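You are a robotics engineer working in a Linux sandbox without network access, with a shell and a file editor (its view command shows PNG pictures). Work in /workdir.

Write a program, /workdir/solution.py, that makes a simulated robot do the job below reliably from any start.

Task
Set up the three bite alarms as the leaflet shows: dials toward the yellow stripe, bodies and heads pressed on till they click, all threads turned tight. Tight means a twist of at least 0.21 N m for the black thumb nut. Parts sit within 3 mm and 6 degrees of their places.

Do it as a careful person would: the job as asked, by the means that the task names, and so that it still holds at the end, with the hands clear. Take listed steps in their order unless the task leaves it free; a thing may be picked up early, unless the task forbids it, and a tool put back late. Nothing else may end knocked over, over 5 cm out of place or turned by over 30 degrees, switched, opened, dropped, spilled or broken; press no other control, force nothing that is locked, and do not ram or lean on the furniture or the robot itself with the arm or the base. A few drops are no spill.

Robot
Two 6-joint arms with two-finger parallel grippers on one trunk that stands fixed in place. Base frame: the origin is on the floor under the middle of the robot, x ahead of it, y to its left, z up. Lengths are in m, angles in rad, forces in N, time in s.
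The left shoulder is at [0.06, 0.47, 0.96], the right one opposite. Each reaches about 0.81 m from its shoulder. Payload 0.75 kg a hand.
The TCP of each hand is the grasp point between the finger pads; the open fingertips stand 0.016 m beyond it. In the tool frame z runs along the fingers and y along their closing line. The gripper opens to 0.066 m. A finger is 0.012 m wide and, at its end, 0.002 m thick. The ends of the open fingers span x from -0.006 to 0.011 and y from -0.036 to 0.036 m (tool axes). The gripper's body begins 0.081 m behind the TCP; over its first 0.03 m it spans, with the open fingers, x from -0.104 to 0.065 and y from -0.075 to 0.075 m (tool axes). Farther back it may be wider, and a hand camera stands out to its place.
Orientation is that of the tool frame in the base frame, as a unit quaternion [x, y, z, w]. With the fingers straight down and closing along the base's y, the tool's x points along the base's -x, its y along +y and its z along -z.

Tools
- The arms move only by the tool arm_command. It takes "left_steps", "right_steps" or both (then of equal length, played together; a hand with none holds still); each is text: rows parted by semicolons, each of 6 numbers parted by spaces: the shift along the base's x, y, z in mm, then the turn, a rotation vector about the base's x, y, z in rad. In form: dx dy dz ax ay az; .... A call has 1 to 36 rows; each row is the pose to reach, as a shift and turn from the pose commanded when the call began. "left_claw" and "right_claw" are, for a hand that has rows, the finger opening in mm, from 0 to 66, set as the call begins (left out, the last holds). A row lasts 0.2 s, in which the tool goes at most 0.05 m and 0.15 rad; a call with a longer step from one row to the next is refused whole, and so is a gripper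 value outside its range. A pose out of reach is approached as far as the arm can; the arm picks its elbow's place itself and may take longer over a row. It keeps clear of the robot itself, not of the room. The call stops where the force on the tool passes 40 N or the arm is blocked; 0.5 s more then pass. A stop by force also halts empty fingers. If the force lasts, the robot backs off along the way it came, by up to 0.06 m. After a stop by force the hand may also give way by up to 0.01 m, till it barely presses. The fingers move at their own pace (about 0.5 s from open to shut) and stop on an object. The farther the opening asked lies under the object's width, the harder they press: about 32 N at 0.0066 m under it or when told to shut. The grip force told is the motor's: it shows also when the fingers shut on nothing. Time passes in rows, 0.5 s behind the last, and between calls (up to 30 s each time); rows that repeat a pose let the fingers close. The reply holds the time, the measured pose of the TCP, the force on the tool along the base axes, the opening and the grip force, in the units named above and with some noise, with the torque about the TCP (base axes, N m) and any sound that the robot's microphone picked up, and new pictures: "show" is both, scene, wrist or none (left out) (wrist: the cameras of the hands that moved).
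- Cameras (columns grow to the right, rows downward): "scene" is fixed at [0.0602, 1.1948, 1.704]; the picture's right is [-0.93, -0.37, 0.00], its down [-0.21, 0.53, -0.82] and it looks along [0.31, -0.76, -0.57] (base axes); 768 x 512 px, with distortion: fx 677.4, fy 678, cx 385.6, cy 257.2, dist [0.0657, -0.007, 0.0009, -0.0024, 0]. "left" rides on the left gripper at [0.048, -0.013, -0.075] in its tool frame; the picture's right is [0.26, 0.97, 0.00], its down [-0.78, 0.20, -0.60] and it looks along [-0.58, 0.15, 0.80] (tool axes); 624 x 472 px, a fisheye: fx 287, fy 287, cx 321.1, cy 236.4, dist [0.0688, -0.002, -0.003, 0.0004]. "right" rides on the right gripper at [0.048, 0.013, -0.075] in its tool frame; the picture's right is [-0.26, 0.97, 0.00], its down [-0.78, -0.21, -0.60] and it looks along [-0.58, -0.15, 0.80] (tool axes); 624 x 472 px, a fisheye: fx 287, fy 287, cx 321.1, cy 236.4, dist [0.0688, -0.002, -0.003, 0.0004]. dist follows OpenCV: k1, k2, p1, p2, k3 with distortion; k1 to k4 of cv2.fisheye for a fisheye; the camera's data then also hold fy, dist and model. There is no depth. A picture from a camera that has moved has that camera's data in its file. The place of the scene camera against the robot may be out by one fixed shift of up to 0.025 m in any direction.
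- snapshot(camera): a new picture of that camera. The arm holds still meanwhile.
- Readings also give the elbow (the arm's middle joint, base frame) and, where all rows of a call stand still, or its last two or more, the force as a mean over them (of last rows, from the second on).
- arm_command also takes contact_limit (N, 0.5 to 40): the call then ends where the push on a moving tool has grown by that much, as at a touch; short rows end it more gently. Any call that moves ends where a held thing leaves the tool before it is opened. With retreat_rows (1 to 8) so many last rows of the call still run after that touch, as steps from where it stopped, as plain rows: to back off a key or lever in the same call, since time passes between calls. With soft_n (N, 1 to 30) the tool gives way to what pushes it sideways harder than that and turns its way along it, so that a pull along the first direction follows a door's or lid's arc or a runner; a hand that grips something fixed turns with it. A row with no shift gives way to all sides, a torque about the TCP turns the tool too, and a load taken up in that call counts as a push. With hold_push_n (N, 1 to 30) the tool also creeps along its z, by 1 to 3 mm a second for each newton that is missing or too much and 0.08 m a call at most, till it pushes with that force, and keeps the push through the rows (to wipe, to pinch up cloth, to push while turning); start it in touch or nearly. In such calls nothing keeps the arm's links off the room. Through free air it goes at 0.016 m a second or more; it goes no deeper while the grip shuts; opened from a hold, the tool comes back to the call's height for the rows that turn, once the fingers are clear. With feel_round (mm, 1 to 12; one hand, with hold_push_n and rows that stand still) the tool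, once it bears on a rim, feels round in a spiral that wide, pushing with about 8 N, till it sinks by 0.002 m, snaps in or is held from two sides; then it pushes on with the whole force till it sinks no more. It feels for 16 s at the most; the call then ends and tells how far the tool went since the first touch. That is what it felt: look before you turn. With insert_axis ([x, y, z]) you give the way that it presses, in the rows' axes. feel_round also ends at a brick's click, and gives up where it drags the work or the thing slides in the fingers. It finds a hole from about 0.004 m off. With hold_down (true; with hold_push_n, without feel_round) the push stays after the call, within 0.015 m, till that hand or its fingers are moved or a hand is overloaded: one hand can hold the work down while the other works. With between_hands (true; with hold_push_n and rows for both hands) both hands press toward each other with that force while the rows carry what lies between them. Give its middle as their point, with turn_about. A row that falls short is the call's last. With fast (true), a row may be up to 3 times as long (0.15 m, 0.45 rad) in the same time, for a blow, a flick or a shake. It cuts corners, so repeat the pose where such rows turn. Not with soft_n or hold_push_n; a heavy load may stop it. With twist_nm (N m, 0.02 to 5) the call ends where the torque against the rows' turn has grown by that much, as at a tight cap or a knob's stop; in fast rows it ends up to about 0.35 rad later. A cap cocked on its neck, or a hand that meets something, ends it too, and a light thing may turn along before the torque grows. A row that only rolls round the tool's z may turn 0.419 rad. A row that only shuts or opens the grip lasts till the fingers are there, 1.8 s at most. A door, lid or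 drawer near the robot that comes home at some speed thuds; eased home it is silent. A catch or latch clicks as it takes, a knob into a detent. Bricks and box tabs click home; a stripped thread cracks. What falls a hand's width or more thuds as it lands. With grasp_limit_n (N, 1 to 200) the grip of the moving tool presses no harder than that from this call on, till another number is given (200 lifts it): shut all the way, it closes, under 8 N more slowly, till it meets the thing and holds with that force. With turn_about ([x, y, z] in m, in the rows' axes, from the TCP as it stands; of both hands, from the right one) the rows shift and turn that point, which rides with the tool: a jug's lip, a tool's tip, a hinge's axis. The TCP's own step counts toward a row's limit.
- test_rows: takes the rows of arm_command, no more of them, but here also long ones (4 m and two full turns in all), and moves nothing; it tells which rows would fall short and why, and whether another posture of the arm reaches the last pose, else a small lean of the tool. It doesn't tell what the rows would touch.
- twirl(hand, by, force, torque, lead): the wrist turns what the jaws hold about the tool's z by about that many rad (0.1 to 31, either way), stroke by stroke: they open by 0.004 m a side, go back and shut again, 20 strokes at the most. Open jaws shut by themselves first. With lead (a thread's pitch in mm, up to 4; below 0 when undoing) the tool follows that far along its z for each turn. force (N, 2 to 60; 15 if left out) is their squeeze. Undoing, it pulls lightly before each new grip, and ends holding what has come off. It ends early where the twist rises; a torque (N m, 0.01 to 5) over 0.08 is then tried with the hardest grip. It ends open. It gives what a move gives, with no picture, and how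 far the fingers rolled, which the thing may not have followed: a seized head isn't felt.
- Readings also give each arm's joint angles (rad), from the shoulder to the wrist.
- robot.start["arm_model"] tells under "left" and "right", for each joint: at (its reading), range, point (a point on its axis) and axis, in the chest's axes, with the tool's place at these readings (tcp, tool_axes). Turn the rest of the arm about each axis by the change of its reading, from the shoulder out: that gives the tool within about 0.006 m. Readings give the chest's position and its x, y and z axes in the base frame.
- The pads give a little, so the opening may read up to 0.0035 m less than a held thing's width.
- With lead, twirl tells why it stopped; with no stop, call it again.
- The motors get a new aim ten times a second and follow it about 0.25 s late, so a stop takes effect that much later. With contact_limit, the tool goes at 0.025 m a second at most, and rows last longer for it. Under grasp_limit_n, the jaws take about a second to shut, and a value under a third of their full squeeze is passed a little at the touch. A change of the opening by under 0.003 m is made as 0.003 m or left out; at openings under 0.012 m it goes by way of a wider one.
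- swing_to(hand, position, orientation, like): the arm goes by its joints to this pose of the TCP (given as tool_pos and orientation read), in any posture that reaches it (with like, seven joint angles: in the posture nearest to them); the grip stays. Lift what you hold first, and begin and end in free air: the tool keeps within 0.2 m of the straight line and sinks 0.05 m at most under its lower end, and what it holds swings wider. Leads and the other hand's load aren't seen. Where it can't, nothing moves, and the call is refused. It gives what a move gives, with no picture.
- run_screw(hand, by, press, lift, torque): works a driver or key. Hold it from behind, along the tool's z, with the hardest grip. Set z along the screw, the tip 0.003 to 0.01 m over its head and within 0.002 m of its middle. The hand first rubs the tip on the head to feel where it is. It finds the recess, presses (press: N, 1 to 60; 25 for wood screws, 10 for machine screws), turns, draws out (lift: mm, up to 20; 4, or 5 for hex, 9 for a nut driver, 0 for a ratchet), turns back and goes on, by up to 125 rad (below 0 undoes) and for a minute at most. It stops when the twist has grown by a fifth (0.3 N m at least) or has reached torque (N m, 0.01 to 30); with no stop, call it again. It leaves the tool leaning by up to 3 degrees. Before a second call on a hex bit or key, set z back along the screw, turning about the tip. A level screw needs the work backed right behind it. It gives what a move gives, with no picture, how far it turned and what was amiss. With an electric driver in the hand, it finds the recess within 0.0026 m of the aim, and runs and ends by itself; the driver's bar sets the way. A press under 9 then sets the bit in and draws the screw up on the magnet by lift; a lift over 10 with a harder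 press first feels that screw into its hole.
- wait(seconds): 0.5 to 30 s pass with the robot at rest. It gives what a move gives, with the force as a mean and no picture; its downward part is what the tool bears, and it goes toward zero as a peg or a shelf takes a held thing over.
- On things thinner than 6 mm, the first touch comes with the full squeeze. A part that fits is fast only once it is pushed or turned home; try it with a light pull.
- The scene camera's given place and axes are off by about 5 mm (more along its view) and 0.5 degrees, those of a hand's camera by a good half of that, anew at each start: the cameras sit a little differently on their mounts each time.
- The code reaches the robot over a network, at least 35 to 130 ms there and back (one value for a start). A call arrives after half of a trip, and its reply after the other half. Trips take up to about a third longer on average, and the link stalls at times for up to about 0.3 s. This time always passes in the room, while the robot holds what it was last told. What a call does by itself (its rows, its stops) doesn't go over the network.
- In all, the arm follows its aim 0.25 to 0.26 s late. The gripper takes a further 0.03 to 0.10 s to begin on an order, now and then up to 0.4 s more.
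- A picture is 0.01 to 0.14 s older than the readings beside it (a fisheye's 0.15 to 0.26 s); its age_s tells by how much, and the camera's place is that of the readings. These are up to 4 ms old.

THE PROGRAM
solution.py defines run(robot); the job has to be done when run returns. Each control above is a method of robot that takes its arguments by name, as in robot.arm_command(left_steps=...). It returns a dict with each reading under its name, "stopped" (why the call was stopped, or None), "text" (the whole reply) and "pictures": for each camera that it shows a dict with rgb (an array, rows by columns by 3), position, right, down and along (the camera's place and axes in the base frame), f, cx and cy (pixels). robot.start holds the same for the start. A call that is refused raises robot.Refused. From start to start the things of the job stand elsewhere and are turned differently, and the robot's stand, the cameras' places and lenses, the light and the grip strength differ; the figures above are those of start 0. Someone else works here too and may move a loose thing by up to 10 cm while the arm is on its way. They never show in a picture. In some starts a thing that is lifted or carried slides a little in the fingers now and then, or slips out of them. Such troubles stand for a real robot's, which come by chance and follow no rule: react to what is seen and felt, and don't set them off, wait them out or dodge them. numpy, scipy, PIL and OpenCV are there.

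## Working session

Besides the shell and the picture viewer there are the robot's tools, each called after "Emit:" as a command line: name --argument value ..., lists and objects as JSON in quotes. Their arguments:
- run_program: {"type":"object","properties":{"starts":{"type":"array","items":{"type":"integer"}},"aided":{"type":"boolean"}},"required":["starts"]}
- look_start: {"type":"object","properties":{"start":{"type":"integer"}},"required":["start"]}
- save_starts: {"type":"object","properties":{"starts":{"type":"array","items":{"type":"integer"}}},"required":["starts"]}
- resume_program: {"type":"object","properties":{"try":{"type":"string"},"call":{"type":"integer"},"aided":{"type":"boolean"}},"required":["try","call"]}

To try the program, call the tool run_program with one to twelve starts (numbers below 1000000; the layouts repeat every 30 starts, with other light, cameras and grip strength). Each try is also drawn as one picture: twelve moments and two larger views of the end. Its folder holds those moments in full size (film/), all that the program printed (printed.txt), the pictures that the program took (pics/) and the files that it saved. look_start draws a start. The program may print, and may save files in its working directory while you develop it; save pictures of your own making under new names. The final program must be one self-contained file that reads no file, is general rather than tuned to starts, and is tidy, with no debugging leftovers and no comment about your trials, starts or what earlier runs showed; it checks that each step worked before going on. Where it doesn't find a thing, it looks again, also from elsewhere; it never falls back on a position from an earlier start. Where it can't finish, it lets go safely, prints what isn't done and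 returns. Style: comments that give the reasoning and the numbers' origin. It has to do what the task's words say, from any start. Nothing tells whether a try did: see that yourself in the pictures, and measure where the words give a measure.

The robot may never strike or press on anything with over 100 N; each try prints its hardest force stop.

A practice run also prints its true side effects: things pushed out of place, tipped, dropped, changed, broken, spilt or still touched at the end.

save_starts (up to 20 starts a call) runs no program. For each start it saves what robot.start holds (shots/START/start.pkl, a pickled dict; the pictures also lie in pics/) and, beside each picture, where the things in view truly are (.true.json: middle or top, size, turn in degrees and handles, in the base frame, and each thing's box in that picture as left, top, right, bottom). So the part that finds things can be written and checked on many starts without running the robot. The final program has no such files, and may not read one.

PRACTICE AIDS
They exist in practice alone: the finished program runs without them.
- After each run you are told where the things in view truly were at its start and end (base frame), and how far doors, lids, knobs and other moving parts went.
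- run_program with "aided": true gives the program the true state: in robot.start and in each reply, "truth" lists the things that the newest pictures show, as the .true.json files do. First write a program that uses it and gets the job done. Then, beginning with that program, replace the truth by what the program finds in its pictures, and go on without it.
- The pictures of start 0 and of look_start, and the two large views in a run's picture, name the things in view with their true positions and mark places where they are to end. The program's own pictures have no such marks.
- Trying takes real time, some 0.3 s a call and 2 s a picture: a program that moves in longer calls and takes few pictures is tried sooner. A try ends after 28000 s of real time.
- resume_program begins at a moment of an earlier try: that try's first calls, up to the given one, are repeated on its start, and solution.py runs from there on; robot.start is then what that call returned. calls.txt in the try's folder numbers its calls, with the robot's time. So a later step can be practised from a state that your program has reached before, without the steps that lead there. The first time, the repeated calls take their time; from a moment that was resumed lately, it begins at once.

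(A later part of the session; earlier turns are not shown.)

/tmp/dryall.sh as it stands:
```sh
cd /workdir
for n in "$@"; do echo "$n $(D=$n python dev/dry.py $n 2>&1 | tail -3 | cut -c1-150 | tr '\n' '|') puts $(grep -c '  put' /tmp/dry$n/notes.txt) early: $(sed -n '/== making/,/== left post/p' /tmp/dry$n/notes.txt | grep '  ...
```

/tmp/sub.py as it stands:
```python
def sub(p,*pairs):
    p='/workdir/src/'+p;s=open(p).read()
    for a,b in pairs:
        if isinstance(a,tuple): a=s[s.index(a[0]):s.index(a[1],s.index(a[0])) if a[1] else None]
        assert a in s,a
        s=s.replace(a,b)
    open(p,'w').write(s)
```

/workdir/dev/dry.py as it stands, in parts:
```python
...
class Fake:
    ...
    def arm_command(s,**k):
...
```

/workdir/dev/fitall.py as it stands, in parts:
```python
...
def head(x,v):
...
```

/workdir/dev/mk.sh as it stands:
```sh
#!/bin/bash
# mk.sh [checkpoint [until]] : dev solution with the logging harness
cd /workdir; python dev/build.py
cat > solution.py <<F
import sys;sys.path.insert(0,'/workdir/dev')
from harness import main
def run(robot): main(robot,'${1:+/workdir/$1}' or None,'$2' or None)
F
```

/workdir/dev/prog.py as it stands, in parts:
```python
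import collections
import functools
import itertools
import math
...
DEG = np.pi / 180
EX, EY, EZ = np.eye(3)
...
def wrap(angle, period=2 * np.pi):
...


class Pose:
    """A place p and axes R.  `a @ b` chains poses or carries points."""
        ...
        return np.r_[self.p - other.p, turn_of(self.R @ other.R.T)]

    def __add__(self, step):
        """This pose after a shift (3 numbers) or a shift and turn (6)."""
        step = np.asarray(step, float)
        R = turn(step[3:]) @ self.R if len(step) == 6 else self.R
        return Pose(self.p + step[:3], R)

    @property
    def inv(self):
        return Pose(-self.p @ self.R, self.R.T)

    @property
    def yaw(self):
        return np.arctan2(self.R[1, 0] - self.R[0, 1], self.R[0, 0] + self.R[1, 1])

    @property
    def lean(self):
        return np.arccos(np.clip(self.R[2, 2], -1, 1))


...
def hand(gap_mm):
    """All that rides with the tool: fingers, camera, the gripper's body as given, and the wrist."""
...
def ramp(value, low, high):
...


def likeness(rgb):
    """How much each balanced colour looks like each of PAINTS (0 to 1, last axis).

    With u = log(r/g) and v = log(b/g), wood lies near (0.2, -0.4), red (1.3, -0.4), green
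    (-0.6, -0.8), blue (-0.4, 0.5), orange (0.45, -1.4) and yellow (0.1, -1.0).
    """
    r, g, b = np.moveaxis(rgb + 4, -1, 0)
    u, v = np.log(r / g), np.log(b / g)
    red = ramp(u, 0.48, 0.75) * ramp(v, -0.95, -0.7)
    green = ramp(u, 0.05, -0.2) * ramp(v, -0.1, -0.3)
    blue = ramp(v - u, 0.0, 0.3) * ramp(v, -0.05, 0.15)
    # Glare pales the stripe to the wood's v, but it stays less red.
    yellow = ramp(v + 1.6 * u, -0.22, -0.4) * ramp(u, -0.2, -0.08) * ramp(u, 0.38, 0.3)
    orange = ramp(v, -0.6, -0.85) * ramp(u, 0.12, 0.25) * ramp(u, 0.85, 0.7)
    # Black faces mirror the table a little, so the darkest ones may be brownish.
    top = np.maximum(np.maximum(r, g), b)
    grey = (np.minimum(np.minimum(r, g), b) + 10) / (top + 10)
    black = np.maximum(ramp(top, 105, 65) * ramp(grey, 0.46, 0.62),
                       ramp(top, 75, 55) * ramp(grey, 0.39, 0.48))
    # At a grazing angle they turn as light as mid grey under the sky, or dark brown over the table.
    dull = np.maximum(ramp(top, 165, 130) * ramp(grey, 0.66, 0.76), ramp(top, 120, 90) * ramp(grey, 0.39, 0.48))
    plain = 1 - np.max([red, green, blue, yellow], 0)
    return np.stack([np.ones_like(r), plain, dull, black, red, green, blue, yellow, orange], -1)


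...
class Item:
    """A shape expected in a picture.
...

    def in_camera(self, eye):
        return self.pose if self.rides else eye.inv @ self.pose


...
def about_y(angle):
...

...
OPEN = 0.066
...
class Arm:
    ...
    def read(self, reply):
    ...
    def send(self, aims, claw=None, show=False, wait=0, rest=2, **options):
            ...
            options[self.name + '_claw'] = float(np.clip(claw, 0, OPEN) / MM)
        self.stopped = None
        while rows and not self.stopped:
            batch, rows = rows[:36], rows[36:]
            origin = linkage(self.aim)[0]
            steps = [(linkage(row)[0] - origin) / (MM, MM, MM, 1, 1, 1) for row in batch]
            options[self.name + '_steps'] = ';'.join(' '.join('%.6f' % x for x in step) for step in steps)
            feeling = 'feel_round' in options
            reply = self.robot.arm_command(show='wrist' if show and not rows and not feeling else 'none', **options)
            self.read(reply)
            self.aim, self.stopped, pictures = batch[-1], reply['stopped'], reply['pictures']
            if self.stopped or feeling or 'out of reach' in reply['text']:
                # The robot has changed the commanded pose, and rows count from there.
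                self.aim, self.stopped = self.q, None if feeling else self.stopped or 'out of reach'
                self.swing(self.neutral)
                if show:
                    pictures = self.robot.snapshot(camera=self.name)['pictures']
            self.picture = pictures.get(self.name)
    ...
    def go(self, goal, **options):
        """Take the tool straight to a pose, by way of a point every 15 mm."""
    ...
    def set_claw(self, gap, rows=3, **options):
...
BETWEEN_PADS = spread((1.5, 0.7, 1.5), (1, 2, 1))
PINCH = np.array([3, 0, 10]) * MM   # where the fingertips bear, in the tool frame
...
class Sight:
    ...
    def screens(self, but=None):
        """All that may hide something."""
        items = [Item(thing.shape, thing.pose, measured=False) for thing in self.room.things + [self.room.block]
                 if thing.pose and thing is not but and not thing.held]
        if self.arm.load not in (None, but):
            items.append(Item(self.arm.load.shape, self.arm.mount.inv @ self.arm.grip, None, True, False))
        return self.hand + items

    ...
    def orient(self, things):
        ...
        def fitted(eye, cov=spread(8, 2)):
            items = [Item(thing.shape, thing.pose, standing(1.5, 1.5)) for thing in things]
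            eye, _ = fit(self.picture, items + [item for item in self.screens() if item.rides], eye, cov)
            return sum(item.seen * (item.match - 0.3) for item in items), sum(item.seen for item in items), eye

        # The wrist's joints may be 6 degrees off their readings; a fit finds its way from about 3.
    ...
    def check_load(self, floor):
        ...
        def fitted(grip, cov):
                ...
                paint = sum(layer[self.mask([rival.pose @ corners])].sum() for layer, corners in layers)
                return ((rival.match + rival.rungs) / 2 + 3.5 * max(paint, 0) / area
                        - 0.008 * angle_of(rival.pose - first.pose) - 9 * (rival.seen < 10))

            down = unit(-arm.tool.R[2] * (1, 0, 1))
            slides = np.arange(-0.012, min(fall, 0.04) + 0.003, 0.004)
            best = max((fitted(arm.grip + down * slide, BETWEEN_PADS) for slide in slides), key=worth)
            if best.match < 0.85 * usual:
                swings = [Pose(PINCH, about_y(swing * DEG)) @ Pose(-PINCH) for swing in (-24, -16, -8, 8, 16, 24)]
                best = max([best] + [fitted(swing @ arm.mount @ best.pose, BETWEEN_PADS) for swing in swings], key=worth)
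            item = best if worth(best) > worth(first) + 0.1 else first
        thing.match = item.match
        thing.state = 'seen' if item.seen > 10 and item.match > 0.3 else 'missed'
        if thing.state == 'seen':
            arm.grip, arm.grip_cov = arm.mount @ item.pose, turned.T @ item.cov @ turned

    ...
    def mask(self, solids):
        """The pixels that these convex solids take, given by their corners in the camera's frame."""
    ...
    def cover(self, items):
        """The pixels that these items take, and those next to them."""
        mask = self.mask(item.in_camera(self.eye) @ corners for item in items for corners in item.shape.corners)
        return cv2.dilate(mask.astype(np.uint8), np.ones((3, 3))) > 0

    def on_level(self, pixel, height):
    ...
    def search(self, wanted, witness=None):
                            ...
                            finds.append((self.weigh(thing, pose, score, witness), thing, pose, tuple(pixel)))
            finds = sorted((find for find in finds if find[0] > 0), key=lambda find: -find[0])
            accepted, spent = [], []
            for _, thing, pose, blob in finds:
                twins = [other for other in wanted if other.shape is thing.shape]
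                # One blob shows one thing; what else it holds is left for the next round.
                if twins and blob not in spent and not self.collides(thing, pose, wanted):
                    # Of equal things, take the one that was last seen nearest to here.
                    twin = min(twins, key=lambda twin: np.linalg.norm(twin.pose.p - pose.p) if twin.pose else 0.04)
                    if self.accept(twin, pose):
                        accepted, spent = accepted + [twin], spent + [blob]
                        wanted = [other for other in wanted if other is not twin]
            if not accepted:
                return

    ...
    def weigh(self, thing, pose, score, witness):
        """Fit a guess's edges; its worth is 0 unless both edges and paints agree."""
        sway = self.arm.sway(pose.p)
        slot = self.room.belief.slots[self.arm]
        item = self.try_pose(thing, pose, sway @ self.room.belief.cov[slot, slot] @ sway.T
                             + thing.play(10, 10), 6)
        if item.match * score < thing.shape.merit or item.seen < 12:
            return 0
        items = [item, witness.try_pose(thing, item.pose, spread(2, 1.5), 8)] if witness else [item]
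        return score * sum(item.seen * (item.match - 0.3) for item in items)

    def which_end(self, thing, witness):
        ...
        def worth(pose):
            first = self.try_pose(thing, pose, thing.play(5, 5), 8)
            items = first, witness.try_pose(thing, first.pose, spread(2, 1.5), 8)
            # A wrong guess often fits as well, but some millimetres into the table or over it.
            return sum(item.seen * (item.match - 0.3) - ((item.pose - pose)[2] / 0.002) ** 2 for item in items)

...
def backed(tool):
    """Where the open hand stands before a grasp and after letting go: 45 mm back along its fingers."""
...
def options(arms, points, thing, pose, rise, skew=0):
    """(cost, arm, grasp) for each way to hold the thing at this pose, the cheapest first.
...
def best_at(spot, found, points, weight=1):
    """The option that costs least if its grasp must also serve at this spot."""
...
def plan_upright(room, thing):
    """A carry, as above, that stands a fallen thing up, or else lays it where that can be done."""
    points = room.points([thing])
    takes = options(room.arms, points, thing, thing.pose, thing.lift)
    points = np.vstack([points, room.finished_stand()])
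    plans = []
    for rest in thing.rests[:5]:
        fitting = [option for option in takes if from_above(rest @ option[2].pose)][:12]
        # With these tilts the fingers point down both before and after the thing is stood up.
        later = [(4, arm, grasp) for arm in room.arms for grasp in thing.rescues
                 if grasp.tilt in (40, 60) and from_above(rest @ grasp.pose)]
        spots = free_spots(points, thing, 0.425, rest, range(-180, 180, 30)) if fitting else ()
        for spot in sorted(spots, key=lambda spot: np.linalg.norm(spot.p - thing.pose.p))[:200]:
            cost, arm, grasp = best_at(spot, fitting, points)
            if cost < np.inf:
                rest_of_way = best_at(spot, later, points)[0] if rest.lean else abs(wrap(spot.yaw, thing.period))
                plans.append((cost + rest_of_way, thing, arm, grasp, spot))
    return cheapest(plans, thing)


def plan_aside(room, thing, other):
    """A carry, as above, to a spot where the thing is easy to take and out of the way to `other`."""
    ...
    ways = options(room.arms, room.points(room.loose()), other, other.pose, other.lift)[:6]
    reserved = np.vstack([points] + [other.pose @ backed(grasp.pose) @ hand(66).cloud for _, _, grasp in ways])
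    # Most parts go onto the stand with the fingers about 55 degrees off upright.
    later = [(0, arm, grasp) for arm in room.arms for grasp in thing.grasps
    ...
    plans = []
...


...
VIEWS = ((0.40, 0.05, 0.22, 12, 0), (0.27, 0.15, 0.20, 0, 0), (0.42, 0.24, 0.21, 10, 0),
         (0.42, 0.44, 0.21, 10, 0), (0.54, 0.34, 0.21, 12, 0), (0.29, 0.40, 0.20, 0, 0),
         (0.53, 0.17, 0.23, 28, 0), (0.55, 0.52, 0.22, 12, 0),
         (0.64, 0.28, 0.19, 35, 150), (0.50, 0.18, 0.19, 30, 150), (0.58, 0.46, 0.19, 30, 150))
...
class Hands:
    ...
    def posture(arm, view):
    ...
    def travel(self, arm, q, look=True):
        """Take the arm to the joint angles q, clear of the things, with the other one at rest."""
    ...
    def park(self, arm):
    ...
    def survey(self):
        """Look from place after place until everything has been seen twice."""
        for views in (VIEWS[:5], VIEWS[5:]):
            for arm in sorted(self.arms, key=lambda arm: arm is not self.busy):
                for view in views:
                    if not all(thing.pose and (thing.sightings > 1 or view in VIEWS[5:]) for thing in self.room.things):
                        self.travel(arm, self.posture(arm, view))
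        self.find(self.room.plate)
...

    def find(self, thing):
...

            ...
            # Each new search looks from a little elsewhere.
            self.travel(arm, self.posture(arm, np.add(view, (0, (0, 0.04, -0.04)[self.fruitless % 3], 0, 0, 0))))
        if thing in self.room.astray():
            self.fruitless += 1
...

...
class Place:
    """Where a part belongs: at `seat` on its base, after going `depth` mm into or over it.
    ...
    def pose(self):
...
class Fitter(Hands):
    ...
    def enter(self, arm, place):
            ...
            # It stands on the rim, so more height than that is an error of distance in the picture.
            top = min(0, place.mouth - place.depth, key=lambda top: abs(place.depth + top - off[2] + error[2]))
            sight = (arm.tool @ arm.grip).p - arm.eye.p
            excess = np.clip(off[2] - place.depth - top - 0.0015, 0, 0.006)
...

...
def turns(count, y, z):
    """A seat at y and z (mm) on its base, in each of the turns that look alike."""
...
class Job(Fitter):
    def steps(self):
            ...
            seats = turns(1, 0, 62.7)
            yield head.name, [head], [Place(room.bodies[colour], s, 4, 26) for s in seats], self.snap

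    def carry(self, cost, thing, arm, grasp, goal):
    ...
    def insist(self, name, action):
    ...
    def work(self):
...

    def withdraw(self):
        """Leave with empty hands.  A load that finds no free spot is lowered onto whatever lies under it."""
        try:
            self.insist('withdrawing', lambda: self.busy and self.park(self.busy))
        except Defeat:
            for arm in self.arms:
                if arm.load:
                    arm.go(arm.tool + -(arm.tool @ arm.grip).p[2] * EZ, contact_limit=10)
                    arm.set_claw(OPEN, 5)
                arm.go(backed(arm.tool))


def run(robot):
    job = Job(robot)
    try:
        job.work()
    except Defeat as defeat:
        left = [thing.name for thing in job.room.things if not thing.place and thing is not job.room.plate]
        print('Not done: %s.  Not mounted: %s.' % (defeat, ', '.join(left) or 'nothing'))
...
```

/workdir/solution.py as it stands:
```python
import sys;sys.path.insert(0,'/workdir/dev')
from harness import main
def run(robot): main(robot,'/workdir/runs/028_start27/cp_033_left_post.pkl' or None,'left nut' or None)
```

```bash
cd /workdir; cat src/b_shape.py src/c_things.py; cat dev/build.py; awk '{ if (length($0)>110) print FILENAME":"FNR": "length($0) }' src/*.py | tr '\n' ' '; python -m pyflakes dev/prog.py 2>&1 | head
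```

```text
# ---------------------------------------------------------------------------
# Shapes: the edges that a camera can see and the solids that hide them
# ---------------------------------------------------------------------------

PAINTS = ('any', 'plain', 'dull', 'black', 'red', 'green', 'blue', 'yellow', 'orange')


def cuboid(x, y, z):
    return np.array(list(itertools.product(x, y, z)), float)


def both(half):
    return -half, half


def disc(radius, heights, centre=(0, 0), sides=24):
    a = np.arange(sides) * 2 * np.pi / sides
    return np.array([(centre[0] + radius * np.cos(t), centre[1] + radius * np.sin(t), z)
                     for z in heights for t in a])


class Shape:
    """A rigid thing, built in mm about the middle of its foot.

    Each edge is kept as sample points with the two faces that meet there:
    their normals, their paints, and a direction that leads into the first.
    """

    def __init__(self, spacing=2.0, merit=0.45, rounding=0.0):
        self.spacing = spacing   # mm between samples
        self.rounding = rounding   # radius of the solids' edges
        self.merit = merit       # least product of paint score and edge match for a first find
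        self.samples, self.solids, self.corners, self.blobs = [], [], [], []

    def edge(self, a, b, normals, into, paints, outline_only=False, weight=1.0):
        a, b = np.array(a, float), np.array(b, float)
        length = np.linalg.norm(b - a)
        count = max(1, round(length / self.spacing))
        for s in (np.arange(count) + 0.5) / count:
            self.samples.append(np.r_[
                (a + s * (b - a)) * MM, (b - a) / count * MM, normals[0], normals[1], into,
                PAINTS.index(paints[0]), PAINTS.index(paints[1]), outline_only, weight,
                self.rounding * MM * (np.dot(*normals) < 0.9)])

    def solid(self, corners, paint=None, keep=lambda middle: True, weight=1.0, swell=-0.3):
        """A convex solid; with a paint, also those of its edges that `keep` accepts."""
        hull = ConvexHull(corners)
        planes = np.unique(hull.equations.round(5), axis=0)
        self.solids.append(np.c_[planes[:, :3], (planes[:, 3] - swell) * MM])
        self.corners.append(corners[hull.vertices] * MM)
        if paint is None:
            return
        for i, facet in enumerate(hull.simplices):
            for k, j in enumerate(hull.neighbors[i]):
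                n1, n2 = hull.equations[i, :3], hull.equations[j, :3]
                a, b = corners[np.delete(facet, k)]
                if j > i and n1 @ n2 < 0.9999 and keep((a + b) / 2):
                    into = unit(n1 * (n1 @ n2) - n2)
                    # A bend under 25 degrees is part of a round face.
                    self.edge(a, b, (n1, n2), into, (paint, paint), n1 @ n2 > 0.9, weight)

    def patch(self, corners, normal, paint, ground, sides=None, weight=1.0):
        """The border of a flat patch of one paint on a face of another."""
        corners = np.array(corners, float)
        for i in sides or range(len(corners)):
            a, b = corners[i], corners[(i + 1) % len(corners)]
            into = unit(np.cross(normal, b - a))
            into *= np.sign(into @ (corners.mean(0) - a))
            self.edge(a, b, (normal, normal), into, (paint, ground), weight=weight)

    def blob(self, corners, *paints):
        """From afar these corners enclose these paints, and the first paint ends there."""
        self.blobs.append((tuple(map(PAINTS.index, paints)), np.array(corners) * MM))

    def done(self):
        table = np.array(self.samples).reshape(-1, 20)
        self.points, self.along, self.first, self.second, self.into = np.split(table[:, :15], 5, 1)
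        self.paints = table[:, 15:17].astype(int)
        self.outline_only, self.weight, self.radii = table[:, 17] > 0, table[:, 18], table[:, 19:]
        corners = np.vstack(self.corners + [self.points])
        self.low, self.high = corners.min(0), corners.max(0)
        self.middle = (self.low + self.high) / 2
        self.radius = np.linalg.norm(self.high - self.middle)
        # Corners and edge points, about one every 5 mm, to test for touching.
        self.cloud = corners[np.unique((corners / 0.005).round(), axis=0, return_index=True)[1]]
        return self

    def rests(self):
        """The poses in which it can lie on the table: on its foot, its four sides and its top."""
        tips = [0 * EX, EX, -EX, EY, -EY, 2 * EY]
        return [Pose(-(self.cloud @ R[2]).min() * EZ, R) for R in (turn(tip * np.pi / 2) for tip in tips)]

    def contour(self, view):
        """Where the rounded edges show, seen along `view`: at the outline, else in the bend's middle."""
        both_ways = self.first + self.second
        outline = unit(np.cross(view, self.along))
        outline *= np.sign((outline * both_ways).sum(1))[:, None]
        inner = np.minimum((view * self.first).sum(1), (view * self.second).sum(1)) > 0
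        axis = -2 * both_ways / ((both_ways ** 2).sum(1, keepdims=True) + 1e-6)
        return self.points + self.radii * (axis + np.where(inner[:, None], unit(both_ways), outline))

    def distance(self, points):
        """The least distance of the points from the solids (a little less near corners)."""
        return min((points @ planes[:, :3].T + planes[:, 3]).max(1).min() for planes in self.solids)

    def hides(self, eye, points):
        """Which of the points lie behind a solid (all in the shape's frame)."""
        hidden = np.zeros(len(points), bool)
        ways, to_middle = unit(points - eye), self.middle - eye
        if (np.linalg.norm(np.cross(ways, to_middle), axis=1) > self.radius).all():
            return hidden
        for planes in self.solids:
            start = planes[:, :3] @ eye + planes[:, 3]
            slope = (points - eye) @ planes[:, :3].T + 1e-12
            cross = -start / slope
            enter = np.where(slope < 0, cross, 0).max(1)
            leave = np.where(slope > 0, cross, 1).min(1)
            hidden |= enter < leave
        return hidden


def level(x, y, z):
    """Corners of a level rectangle, in order."""
    return [(x[0], y[0], z), (x[1], y[0], z), (x[1], y[1], z), (x[0], y[1], z)]


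def facing(x, y, z):
    """Corners of an upright rectangle across y, in order: foot, side, top, side."""
    return [(x, y[0], z[0]), (x, y[1], z[0]), (x, y[1], z[1]), (x, y[0], z[1])]


# ---------------------------------------------------------------------------
# The hand and the parts.  All sizes are in mm and were measured in close-up
# pictures.  A part's x is its thin side; dials and stripe lie toward -x.
# ---------------------------------------------------------------------------

POSTS_Y = (70, -70)                                   # sockets, and holes in the bar
PEGS_Y = {'red': 140, 'green': 0, 'blue': -140}       # pegs on the bar

# One finger as three convex pieces in the tool frame, y counted from its pad.
FINGER = (
    ((8.3, 0, 16.5), (-1.8, 0, 16.5), (8.3, 1.5, 16.5), (-1.8, 1.5, 16.5),
     (-28.5, 7.3, -58), (18, 6, -40), (19.8, 27.4, -42), (-20, 28, -58)),
    ((21, 6.3, -42), (25, 7, -48), (23, 7.6, -56), (18, 8, -62), (-28.5, 7.3, -58),
     (-20, 28, -58), (21, 31, -42), (25, 31, -48), (23, 31, -56), (18, 31, -62)),
    cuboid((-23, 18.5), (7.8, 31), (-85, -58)))


def on_finger(corners, side, gap):
    return (np.array(corners, float) + (0, gap / 2 / MM, 0)) * (1, side, 1)


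def finger_outline(gap):
    """The fingers' edges that their own camera sees against the room."""
    shape = Shape()
    for side in (-1, 1):
        front, back, heel, outer, knuckle = on_finger(
            ((8.3, 0, 16.5), (-1.8, 0, 16.5), (-27.2, 7, -55), (8.3, 1.5, 16.5), (19.8, 27.4, -42)),
            side, gap)
        inside = (front + back + heel + knuckle) / 4
        for a, b, part, weight in ((front, back, (0.15, 0.85), 3), (back, heel, (0.04, 0.9), 1),
                                   (outer, knuckle, (0.05, 0.6), 1)):
            normal = unit(np.array([48, 0, -75]) - a)
            shape.edge(a + part[0] * (b - a), a + part[1] * (b - a), (normal, -normal),
                       unit(inside - (a + b) / 2), ('black', 'black'), weight=weight)
    return shape.done()


@functools.lru_cache(None)
def fingers(gap_mm):
    """The fingers as solids, a little too large, so that no edge of theirs is taken for a part's."""
    shape = Shape()
    for side, corners in itertools.product((-1, 1), FINGER):
        shape.solid(on_finger(corners, side, gap_mm * MM), swell=0.8)
    return shape.done()


@functools.lru_cache(None)
def hand(gap_mm):
    """All that rides with the tool: fingers, camera, the gripper's body as given, and the wrist."""
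    shape = Shape()
    for side, corners in itertools.product((-1, 1), FINGER):
        shape.solid(on_finger(corners, side, gap_mm * MM), swell=0)
    shape.solid(cuboid((30, 66), both(33), (-81, -68)), swell=0)
    shape.solid(cuboid((-104, 65), both(75), (-111, -81)), swell=0)
    shape.solid(cuboid((-104, 50), both(50), (-230, -111)), swell=0)
    return shape.done()


def plate_shape():
    shape = Shape(4.0)
    shape.solid(cuboid(both(49.6), both(129.4), (0, 8)), 'plain', weight=0.5)
    stripe = level((-45.7, -30.9), both(95.2), 8)
    shape.patch(stripe, EZ, 'yellow', 'plain')
    shape.spacing = 2.0
    for y in POSTS_Y:
        # A socket is as grey as the plate; its dark hole shows best.
        shape.solid(cuboid(both(13.8), (y - 13.8, y + 13.8), (8, 39.6)), 'plain', weight=0.4)
        shape.patch(level(both(8.2), (y - 8.2, y + 8.2), 39.6), EZ, 'black', 'plain')
    shape.blob(stripe, 'yellow')
    return shape.done()


def post_shape():
    shape = Shape(rounding=0.3)
    # The lowest 24 mm count less, as the block hides them at first.
    shape.solid(cuboid(both(8), both(8), (0, 24)), 'dull', lambda m: m[2] < 23.9, weight=0.35)
    shape.solid(cuboid(both(8), both(8), (24, 100)), 'dull', lambda m: m[2] > 24.1)
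    shape.solid(disc(3.9, (100, 127), sides=16), 'any', lambda m: 101 < m[2] < 126, weight=0.5)
    for a, b in zip(*[np.roll(disc(3.1, [128], sides=8), k, 0) for k in (0, 1)]):
        shape.edge(a, b, (EZ, unit((a + b) * (1, 1, 0))), -unit((a + b) * (1, 1, 0)), ('any', 'any'), True)
    shape.blob(cuboid(both(8), both(8), (24, 100)), 'black')
    return shape.done()


def block_shape():
    """The wooden stand that the posts come in."""
    shape = Shape(4.0)
    shape.solid(cuboid(both(25), both(60), (0, 30)), 'any')
    return shape.done()


def bar_shape():
    shape = Shape(3.0)
    shape.solid(cuboid(both(13), both(174.5), (0, 13.8)), 'plain', weight=0.5)
    for colour, y in PEGS_Y.items():
        for side in (-1, 1):
            shape.patch(level(both(10), (y + side * 13, y + side * 29.1), 13.8), EZ, colour, 'plain')
            shape.patch(facing(side * 13, (y - 30, y + 30), (1.5, 12.1)), side * EX, colour, 'plain')
        shape.solid(cuboid(both(5.25), (y - 5.25, y + 5.25), (13.8, 27)), 'plain', weight=0.4)
    for y in POSTS_Y:
        shape.patch(disc(4.9, [13.8], (0, y), 10), EZ, 'black', 'plain')
    for colour, side in itertools.product(('green', 'red', 'blue'), (-1, 1)):
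        shape.blob(level(both(10), PEGS_Y[colour] + side * np.array([13, 29]), 13.8), colour)
    return shape.done()


def nut_shape():
    shape = Shape(1.5, merit=0.58, rounding=1)   # any dark spot looks a little like a nut
    knob = disc(15, (4.5, 17.1))
    shape.solid(knob, 'dull')
    shape.solid(disc(9, (0, 4.5), sides=16), 'black', lambda m: m[2] < 4.4, weight=0.3)
    for z, normal in ((17.1, EZ), (0, -EZ)):
        shape.patch(disc(4.3, [z], sides=10), normal, 'dull', 'dull', weight=0.3)
    shape.blob(knob, 'dull')
    return shape.done()


def body_shape(colour):
    shape = Shape(rounding=1)
    case = cuboid(both(16), both(22), (0, 62.7))
    shape.solid(case, colour)
    shape.rounding = 0
    shape.solid(cuboid(both(12.5), both(17.55), (62.7, 66.6)), 'plain', lambda m: m[2] > 66.5, weight=0.4)
    shape.patch(level(both(12.5), both(17.55), 62.7), EZ, 'plain', colour, weight=0.4)
    shape.patch(level(both(9.8), both(14.2), 66.6), EZ, 'any', 'plain', weight=0.3)
    shape.patch(facing(-16.8, both(15), (8.4, 54.6)), -EX, 'plain', colour)
    shape.solid(cuboid((-19.5, -17.5), both(12), (37, 46)))   # the two dials
    shape.blob(case, colour, 'black')
    return shape.done()


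def battery_shape():
    shape = Shape(merit=0.37, rounding=0.5)   # its orange stands out little from the wood
    top = cuboid(both(8.65), both(13.1), (28.4, 44.5))
    shape.solid(top, 'orange', lambda m: m[2] > 28.5)
    shape.solid(cuboid(both(8.65), both(13.1), (0, 28.4)), 'dull', lambda m: 0.1 < m[2] < 28.3)
    for side in (-1, 1):
        shape.patch(facing(side * 8.65, both(13.1), (3, 28.4)), side * EX, 'dull', 'orange', (0, 2))
        for z, down in ((28.4, -EZ), (3, EZ)):
            shape.edge((-8.65, side * 13.1, z), (8.65, side * 13.1, z), (side * EY,) * 2, down,
                       ('dull', 'orange'))
    shape.solid(cuboid(both(4), both(11), (44.5, 48)))
    shape.blob(top, 'orange')
    return shape.done()


def head_shape(colour):
    shape = Shape(merit=0.52, rounding=1)
    shape.solid(cuboid(both(16), both(22), (0, 33.3)), colour)
    shape.rounding = 0
    for side in (-1, 1):
        ear = np.r_[cuboid(both(8.5), (side * 6.3, side * 21.9), [33.3]),
                    cuboid(both(8.5), (side * 16.1, side * 21.9), [60.2])]
        shape.solid(ear, colour, lambda m: m[2] > 33.4, weight=0.5)
    shape.blob(np.vstack(shape.corners) / MM, colour)
    shape.solid(cuboid(both(6), both(7), (33.3, 44)))   # the roller between the ears
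    return shape.done()
import glob
def build():
    return '\n\n'.join(open(f).read() for f in sorted(glob.glob('/workdir/src/[a-z]_*.py')))
if __name__=='__main__': open('/workdir/dev/prog.py','w').write(build())
src/d_vision.py:32: 112 src/f_arm.py:146: 116 src/g_room.py:129: 112 src/g_room.py:163: 111 src/g_room.py:268: 114 src/g_room.py:269: 121 src/g_room.py:293: 112 src/g_room.py:382: 115 src/g_room.py:413: 111 src/i_planning.py:226: 113 src/i_planning.py:237: 111 src/j_skills.py:73: 120 src/j_skills.py:94: 113 src/k_mounting.py:93: 111 src/z_job.py:23: 113 
python3.13: No module named pyflakes
```

```bash
cd /workdir; export OMP_NUM_THREADS=1; PYTHONPATH=/tmp python - <<'E'
from sub import sub
sub('a_base.py',('import collections\n','''"""Sets up three bite alarms on their stand, in the leaflet's order.

Two posts go into the plate, the bar over their studs, and two thumb nuts are turned tight on it.
Then each colour's body is snapped onto its peg, gets a battery, and has its head snapped on.

The fits are closer than the arms know their own place, so everything is steered by the hands'
cameras: the edges of known shapes are fitted to every picture, and one filter keeps the parts'
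poses and the arms' errors in step.  Each step is checked by sight, grip width, click or twist,
and is tried again from what is then seen if it did not work.
"""

import collections
'''))
sub('d_vision.py',('''    dull = np.maximum(ramp(top, 165, 130) * ramp(grey, 0.66, 0.76), ramp(top, 120, 90) * ramp(grey, 0.39, 0.48))
''','''    dull = np.maximum(ramp(top, 165, 130) * ramp(grey, 0.66, 0.76),
                      ramp(top, 120, 90) * ramp(grey, 0.39, 0.48))
'''))
sub('f_arm.py',('''            reply = self.robot.arm_command(show='wrist' if show and not rows and not feeling else 'none', **options)
''','''            options['show'] = 'wrist' if show and not rows and not feeling else 'none'
            reply = self.robot.arm_command(**options)
'''))
sub('g_room.py',
('''        items = [Item(thing.shape, thing.pose, measured=False) for thing in self.room.things + [self.room.block]
                 if thing.pose and thing is not but and not thing.held]
''','''        items = [Item(thing.shape, thing.pose, measured=False)
                 for thing in self.room.things + [self.room.block]
                 if thing.pose and thing is not but and not thing.held]
'''),
('''            return sum(item.seen * (item.match - 0.3) for item in items), sum(item.seen for item in items), eye
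''','''            return sum(item.support for item in items), sum(item.seen for item in items), eye
'''),
('''        return score * sum(item.seen * (item.match - 0.3) for item in items)''','''        return score * sum(item.support for item in items)'''),
('''            return sum(item.seen * (item.match - 0.3) - ((item.pose - pose)[2] / 0.002) ** 2 for item in items)''','''            return sum(item.support - ((item.pose - pose)[2] / 0.002) ** 2 for item in items)'''),
('''                swings = [Pose(PINCH, about_y(swing * DEG)) @ Pose(-PINCH) for swing in (-24, -16, -8, 8, 16, 24)]
                best = max([best] + [fitted(swing @ arm.mount @ best.pose, BETWEEN_PADS) for swing in swings], key=worth)
''','''                swung = [Pose(PINCH, about_y(swing * DEG)) @ Pose(-PINCH) @ arm.mount @ best.pose
                         for swing in (-24, -16, -8, 8, 16, 24)]
                best = max([best] + [fitted(grip, BETWEEN_PADS) for grip in swung], key=worth)
'''),
('''        mask = self.mask(item.in_camera(self.eye) @ corners for item in items for corners in item.shape.corners)
''','''        mask = self.mask(item.in_camera(self.eye) @ corners
                         for item in items for corners in item.shape.corners)
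'''),
('''                    twin = min(twins, key=lambda twin: np.linalg.norm(twin.pose.p - pose.p) if twin.pose else 0.04)
''','''                    twin = min(twins, key=lambda one: np.linalg.norm(one.pose.p - pose.p) if one.pose else 0.04)
'''.replace('''twin = min(twins, key=lambda one: np.linalg.norm(one.pose.p - pose.p) if one.pose else 0.04)''','''twin = min(twins, key=lambda twin: np.linalg.norm(twin.pose.p - pose.p)
                               if twin.pose else 0.04)''')))
sub('d_vision.py',('''    def in_camera(self, eye):
''','''    @property
    def support(self):
        """The samples that match beyond the three in ten that do so by chance."""
        return self.seen * (self.match - 0.3)

    def in_camera(self, eye):
'''))
sub('i_planning.py',
('''                rest_of_way = best_at(spot, later, points)[0] if rest.lean else abs(wrap(spot.yaw, thing.period))
                plans.append((cost + rest_of_way, thing, arm, grasp, spot))
''','''                cost += best_at(spot, later, points)[0] if rest.lean else abs(wrap(spot.yaw, thing.period))
                plans.append((cost, thing, arm, grasp, spot))
'''),
('''    reserved = np.vstack([points] + [other.pose @ backed(grasp.pose) @ hand(66).cloud for _, _, grasp in ways])
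''','''    reserved = np.vstack([points] + [other.pose @ backed(way[2].pose) @ hand(66).cloud for way in ways])
'''))
sub('j_skills.py',
('''        """Look from place after place until everything has been seen twice."""
        for views in (VIEWS[:5], VIEWS[5:]):
            for arm in sorted(self.arms, key=lambda arm: arm is not self.busy):
                for view in views:
                    if not all(thing.pose and (thing.sightings > 1 or view in VIEWS[5:]) for thing in self.room.things):
''','''        """Look from the near views until everything has been seen twice, from the others until once."""
        for views, times in ((VIEWS[:5], 2), (VIEWS[5:], 0)):
            for arm in sorted(self.arms, key=lambda arm: arm is not self.busy):
                for view in views:
                    if not all(thing.pose and thing.sightings >= times for thing in self.room.things):
'''),
('''            self.travel(arm, self.posture(arm, np.add(view, (0, (0, 0.04, -0.04)[self.fruitless % 3], 0, 0, 0))))
''','''            aside = (0, 0.04, -0.04)[self.fruitless % 3]
            self.travel(arm, self.posture(arm, np.add(view, (0, aside, 0, 0, 0))))
'''))
sub('k_mounting.py',('''            top = min(0, place.mouth - place.depth, key=lambda top: abs(place.depth + top - off[2] + error[2]))
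''','''            height = off[2] - error[2] - place.depth
            top = min(0, place.mouth - place.depth, key=lambda top: abs(top - height))
'''))
sub('z_job.py',('''            yield head.name, [head], [Place(room.bodies[colour], s, 4, 26) for s in seats], self.snap
''','''            yield head.name, [head], [Place(room.bodies[colour], s, 4, 26) for s in seats], self.snap
'''),
(('    def withdraw(self):','def run(robot):'),'''    def withdraw(self):
        """Leave with empty hands.  A load that finds no free spot is lowered onto whatever lies under it."""
        try:
            self.insist('withdrawing', lambda: self.busy and self.park(self.busy))
        except Defeat:
            arm = self.busy
            if arm.load:
                with contextlib.suppress(Trouble):
                    arm.go(arm.tool + -(arm.tool @ arm.grip).p[2] * EZ, contact_limit=10)
                arm.set_claw(OPEN, 5)
            with contextlib.suppress(Trouble):
                arm.go(backed(arm.tool))


'''),
('''    except Defeat as defeat:
        left =''','''    except Exception as reason:   # whatever ends the work, the hands must still let go safely
        left ='''),
("% (defeat, ','","% (reason, ','"))
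sub('a_base.py',('import collections\n','import collections\nimport contextlib\n'))
E
awk '{ if (length($0)>110) print FILENAME":"FNR": "$0 }' src/*.py; python dev/build.py; python - <<'E'
import ast,collections,re
src=open('/workdir/dev/prog.py').read();t=ast.parse(src)
names=[n.name for n in ast.walk(t) if isinstance(n,(ast.FunctionDef,ast.ClassDef))]+[x.id for n in t.body if isinstance(n,ast.Assign) for tg in n.targets for x in ast.walk(tg) if isinstance(x,ast.Name)]
names+=[n.attr for n in ast.walk(t) if isinstance(n,ast.Attribute) and isinstance(n.ctx,ast.Store)]
print([n for n in set(names) if len(re.findall(r'\b'+n+r'\b',src))<2])
loads={n.attr for n in ast.walk(t) if isinstance(n,ast.Attribute) and isinstance(n.ctx,ast.Load)}
print({n.attr for n in ast.walk(t) if isinstance(n,ast.Attribute) and isinstance(n.ctx,ast.Store)}-loads)
for f in ast.walk(t):
    if isinstance(f,ast.FunctionDef):
        st={n.id for n in ast.walk(f) if isinstance(n,ast.Name) and isinstance(n.ctx,ast.Store)}|{a.arg for a in f.args.args};ld={n.id for n in ast.walk(f) if isinstance(n,ast.Name) and isinstance(n.ctx,ast.Load)}
        if st-ld-{'_','self'}: print(f.name,st-ld-{'_','self'})
E
grep -n "eye_cov\|\.rungs\|def sway" dev/prog.py | head
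```

```text
src/z_job.py:23:             yield colour + ' battery', room.batteries, [Place(body, s, 26) for s in turns(1, 0, 40.6)], self.seat
['__add__', '__matmul__', '__sub__']
set()
475:        self.seen = self.match = self.rungs = 0.0
571:def fit(picture, items, eye=Pose(), eye_cov=None, reach=12):
577:    camera = Item(None, eye, eye_cov)
609:                item.rungs = (weight @ edges.rung) / (edges.weight @ edges.rung + 1)
777:    def sway(self, point):
1148:                return ((rival.match + rival.rungs) / 2 + 3.5 * max(paint, 0) / areaTraceback (most recent call last):
  File "<stdin>", line 86, in <module>
  File "/tmp/sub.py", line 5, in sub
    assert a in s,a
           ^^^^^^
AssertionError: % (defeat, ','
```

```bash
cd /workdir; export OMP_NUM_THREADS=1; PYTHONPATH=/tmp python - <<'E'
from sub import sub
sub('z_job.py',('''            yield colour + ' battery', room.batteries, [Place(body, s, 26) for s in turns(1, 0, 40.6)], self.seat
''','''            seats = turns(1, 0, 40.6)
            yield colour + ' battery', room.batteries, [Place(body, s, 26) for s in seats], self.seat
'''),
(('    def withdraw(self):','def run(robot):'),'''    def withdraw(self):
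        """Leave with empty hands.  A load that finds no free spot is lowered onto whatever lies under it."""
        try:
            self.insist('withdrawing', lambda: self.busy and self.park(self.busy))
        except Defeat:
            arm = self.busy
            if arm.load:
                with contextlib.suppress(Trouble):
                    arm.go(arm.tool + -(arm.tool @ arm.grip).p[2] * EZ, contact_limit=10)
                arm.set_claw(OPEN, 5)
            with contextlib.suppress(Trouble):
                arm.go(backed(arm.tool))


'''),
('''    except Defeat as defeat:
        left =''','''    except Exception as reason:   # whatever ends the work, the hands must still let go safely
        left ='''),
("% (defeat, ","% (reason, "))
sub('a_base.py',('import collections\n','import collections\nimport contextlib\n'))
E
python dev/build.py; tail -32 dev/prog.py; head -20 dev/prog.py; cat dev/dry.py | head -30; bash /tmp/dryall.sh 27 13
```

```text
            if thing.place and thing.state == 'seen' and thing.place.height(thing.pose) > 0.0045:
                print('The %s may not sit right.' % thing.name)

    def work(self):
        self.insist('survey', self.survey)
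        self.insist('making way', self.make_way)
        for name, things, places, fasten in self.steps():
            self.insist(name, lambda: fasten(*self.bring(things, places)))
        self.insist('last look', self.inspect)

    def withdraw(self):
        """Leave with empty hands.  A load that finds no free spot is lowered onto whatever lies under it."""
        try:
            self.insist('withdrawing', lambda: self.busy and self.park(self.busy))
        except Defeat:
            arm = self.busy
            if arm.load:
                with contextlib.suppress(Trouble):
                    arm.go(arm.tool + -(arm.tool @ arm.grip).p[2] * EZ, contact_limit=10)
                arm.set_claw(OPEN, 5)
            with contextlib.suppress(Trouble):
                arm.go(backed(arm.tool))


def run(robot):
    job = Job(robot)
    try:
        job.work()
    except Exception as reason:   # whatever ends the work, the hands must still let go safely
        left = [thing.name for thing in job.room.things if not thing.place and thing is not job.room.plate]
        print('Not done: %s.  Not mounted: %s.' % (reason, ', '.join(left) or 'nothing'))
    job.withdraw()
"""Sets up three bite alarms on their stand, in the leaflet's order.

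Two posts go into the plate, the bar over their studs, and two thumb nuts are turned tight on it.
Then each colour's body is snapped onto its peg, gets a battery, and has its head snapped on.

The fits are closer than the arms know their own place, so everything is steered by the hands'
cameras: the edges of known shapes are fitted to every picture, and one filter keeps the parts'
poses and the arms' errors in step.  Each step is checked by sight, grip width, click or twist,
and is tried again from what is then seen if it did not work.
"""

import collections
import contextlib
import functools
import itertools
import math

import cv2
import numpy as np
from scipy.spatial import ConvexHull
"""Dry run of solution.py on a kinematic stand-in with a perfect eye: python dev/dry.py START [cp]"""
import sys,os,runpy,time
exec(open('/workdir/dev/fakesim.py').read())
CP=len(sys.argv)>2;n=int(sys.argv[1]);true=layout(n);D='/tmp/dry%s'%os.environ.get('D','');os.makedirs(D,exist_ok=True);os.chdir(D);os.system('rm -f %s/*'%D)
def mount(room,arm,data): arm.balance=np.ones(3,np.float32);arm.mount=Pose((.048,0,-.075),np.array([[0,1,0],[-.8,0,-.6],[-.6,0,.8]]).T)
Room.mount_camera=mount
def see(room,arm,floor=0):
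    room.block.pose=room.block.pose or true.block.pose
    for a,b in zip(room.things,true.things):
        if not a.pose: a.pose=b.pose
        a.state,a.match,a.doubted,a.sightings="seen",.8,False,3
        if a.place: a.pose=a.place.pose
Room.see=see
def local(name):
    w=sys._getframe()
    while w and name not in w.f_locals: w=w.f_back
    return w and w.f_locals[name]
class Fake:
    Refused=ValueError
    start=pickle.load(open(f'/workdir/shots/{n}/start.pkl','rb'))
    def __init__(s): s.r=dict(s.start,text='');s.cmd={};s.A={h:Arm(s,h) for h in('left','right')}
    def put(s,h):
        A=s.A[h];q=joints_for(s.cmd[h]);assert q is not None
        q=np.clip(A.q,q-A.lead(q,1),q-A.lead(q,-1));A.q=q
        s.r=dict(s.r,stopped=None,text='');s.r[h+'_joint angles']=np.insert(q*A.signs,2,0);s.r['clock']+=1;return s.r
    def snapshot(s,camera): return s.r
    def swing_to(s,hand,position,orientation,like):
        s.cmd[hand]=Pose(np.array(position)-s.A[hand].shoulder-TABLE*EZ,Rotation.from_quat(orientation).as_matrix());return s.put(hand)
    def arm_command(s,**k):
        h='left' if 'left_steps' in k else 'right';R=np.array([list(map(float,x.split())) for x in k[h+'_steps'].split(';')])*([1e-3]*3+[1]*3)
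27 KeyError: 'left'||dry: 6s cpu, 0s robot| puts 0 early: blue body left 0 25 52 [595. 221.  -0.]|
13 KeyError: 'left'||dry: 7s cpu, 0s robot| puts 0 early: blue body left 0 25 52 [595. 221.  -0.]|
```

```bash
cd /workdir; export OMP_NUM_THREADS=1; dev/mk.sh; bash /tmp/dryall.sh 27 & bash /tmp/dryall.sh 13; wait; cp dev/prog.py solution.py; wc -l solution.py
```

```text
27 dry: 78s cpu, 1054s robot| puts 9 early: blue body left 0 10 52 [584. 213.   0.]|
13 dry: 92s cpu, 1059s robot| puts 10 early: green head left 0 10 26 [525. 317.   0.]|
2261 solution.py
```

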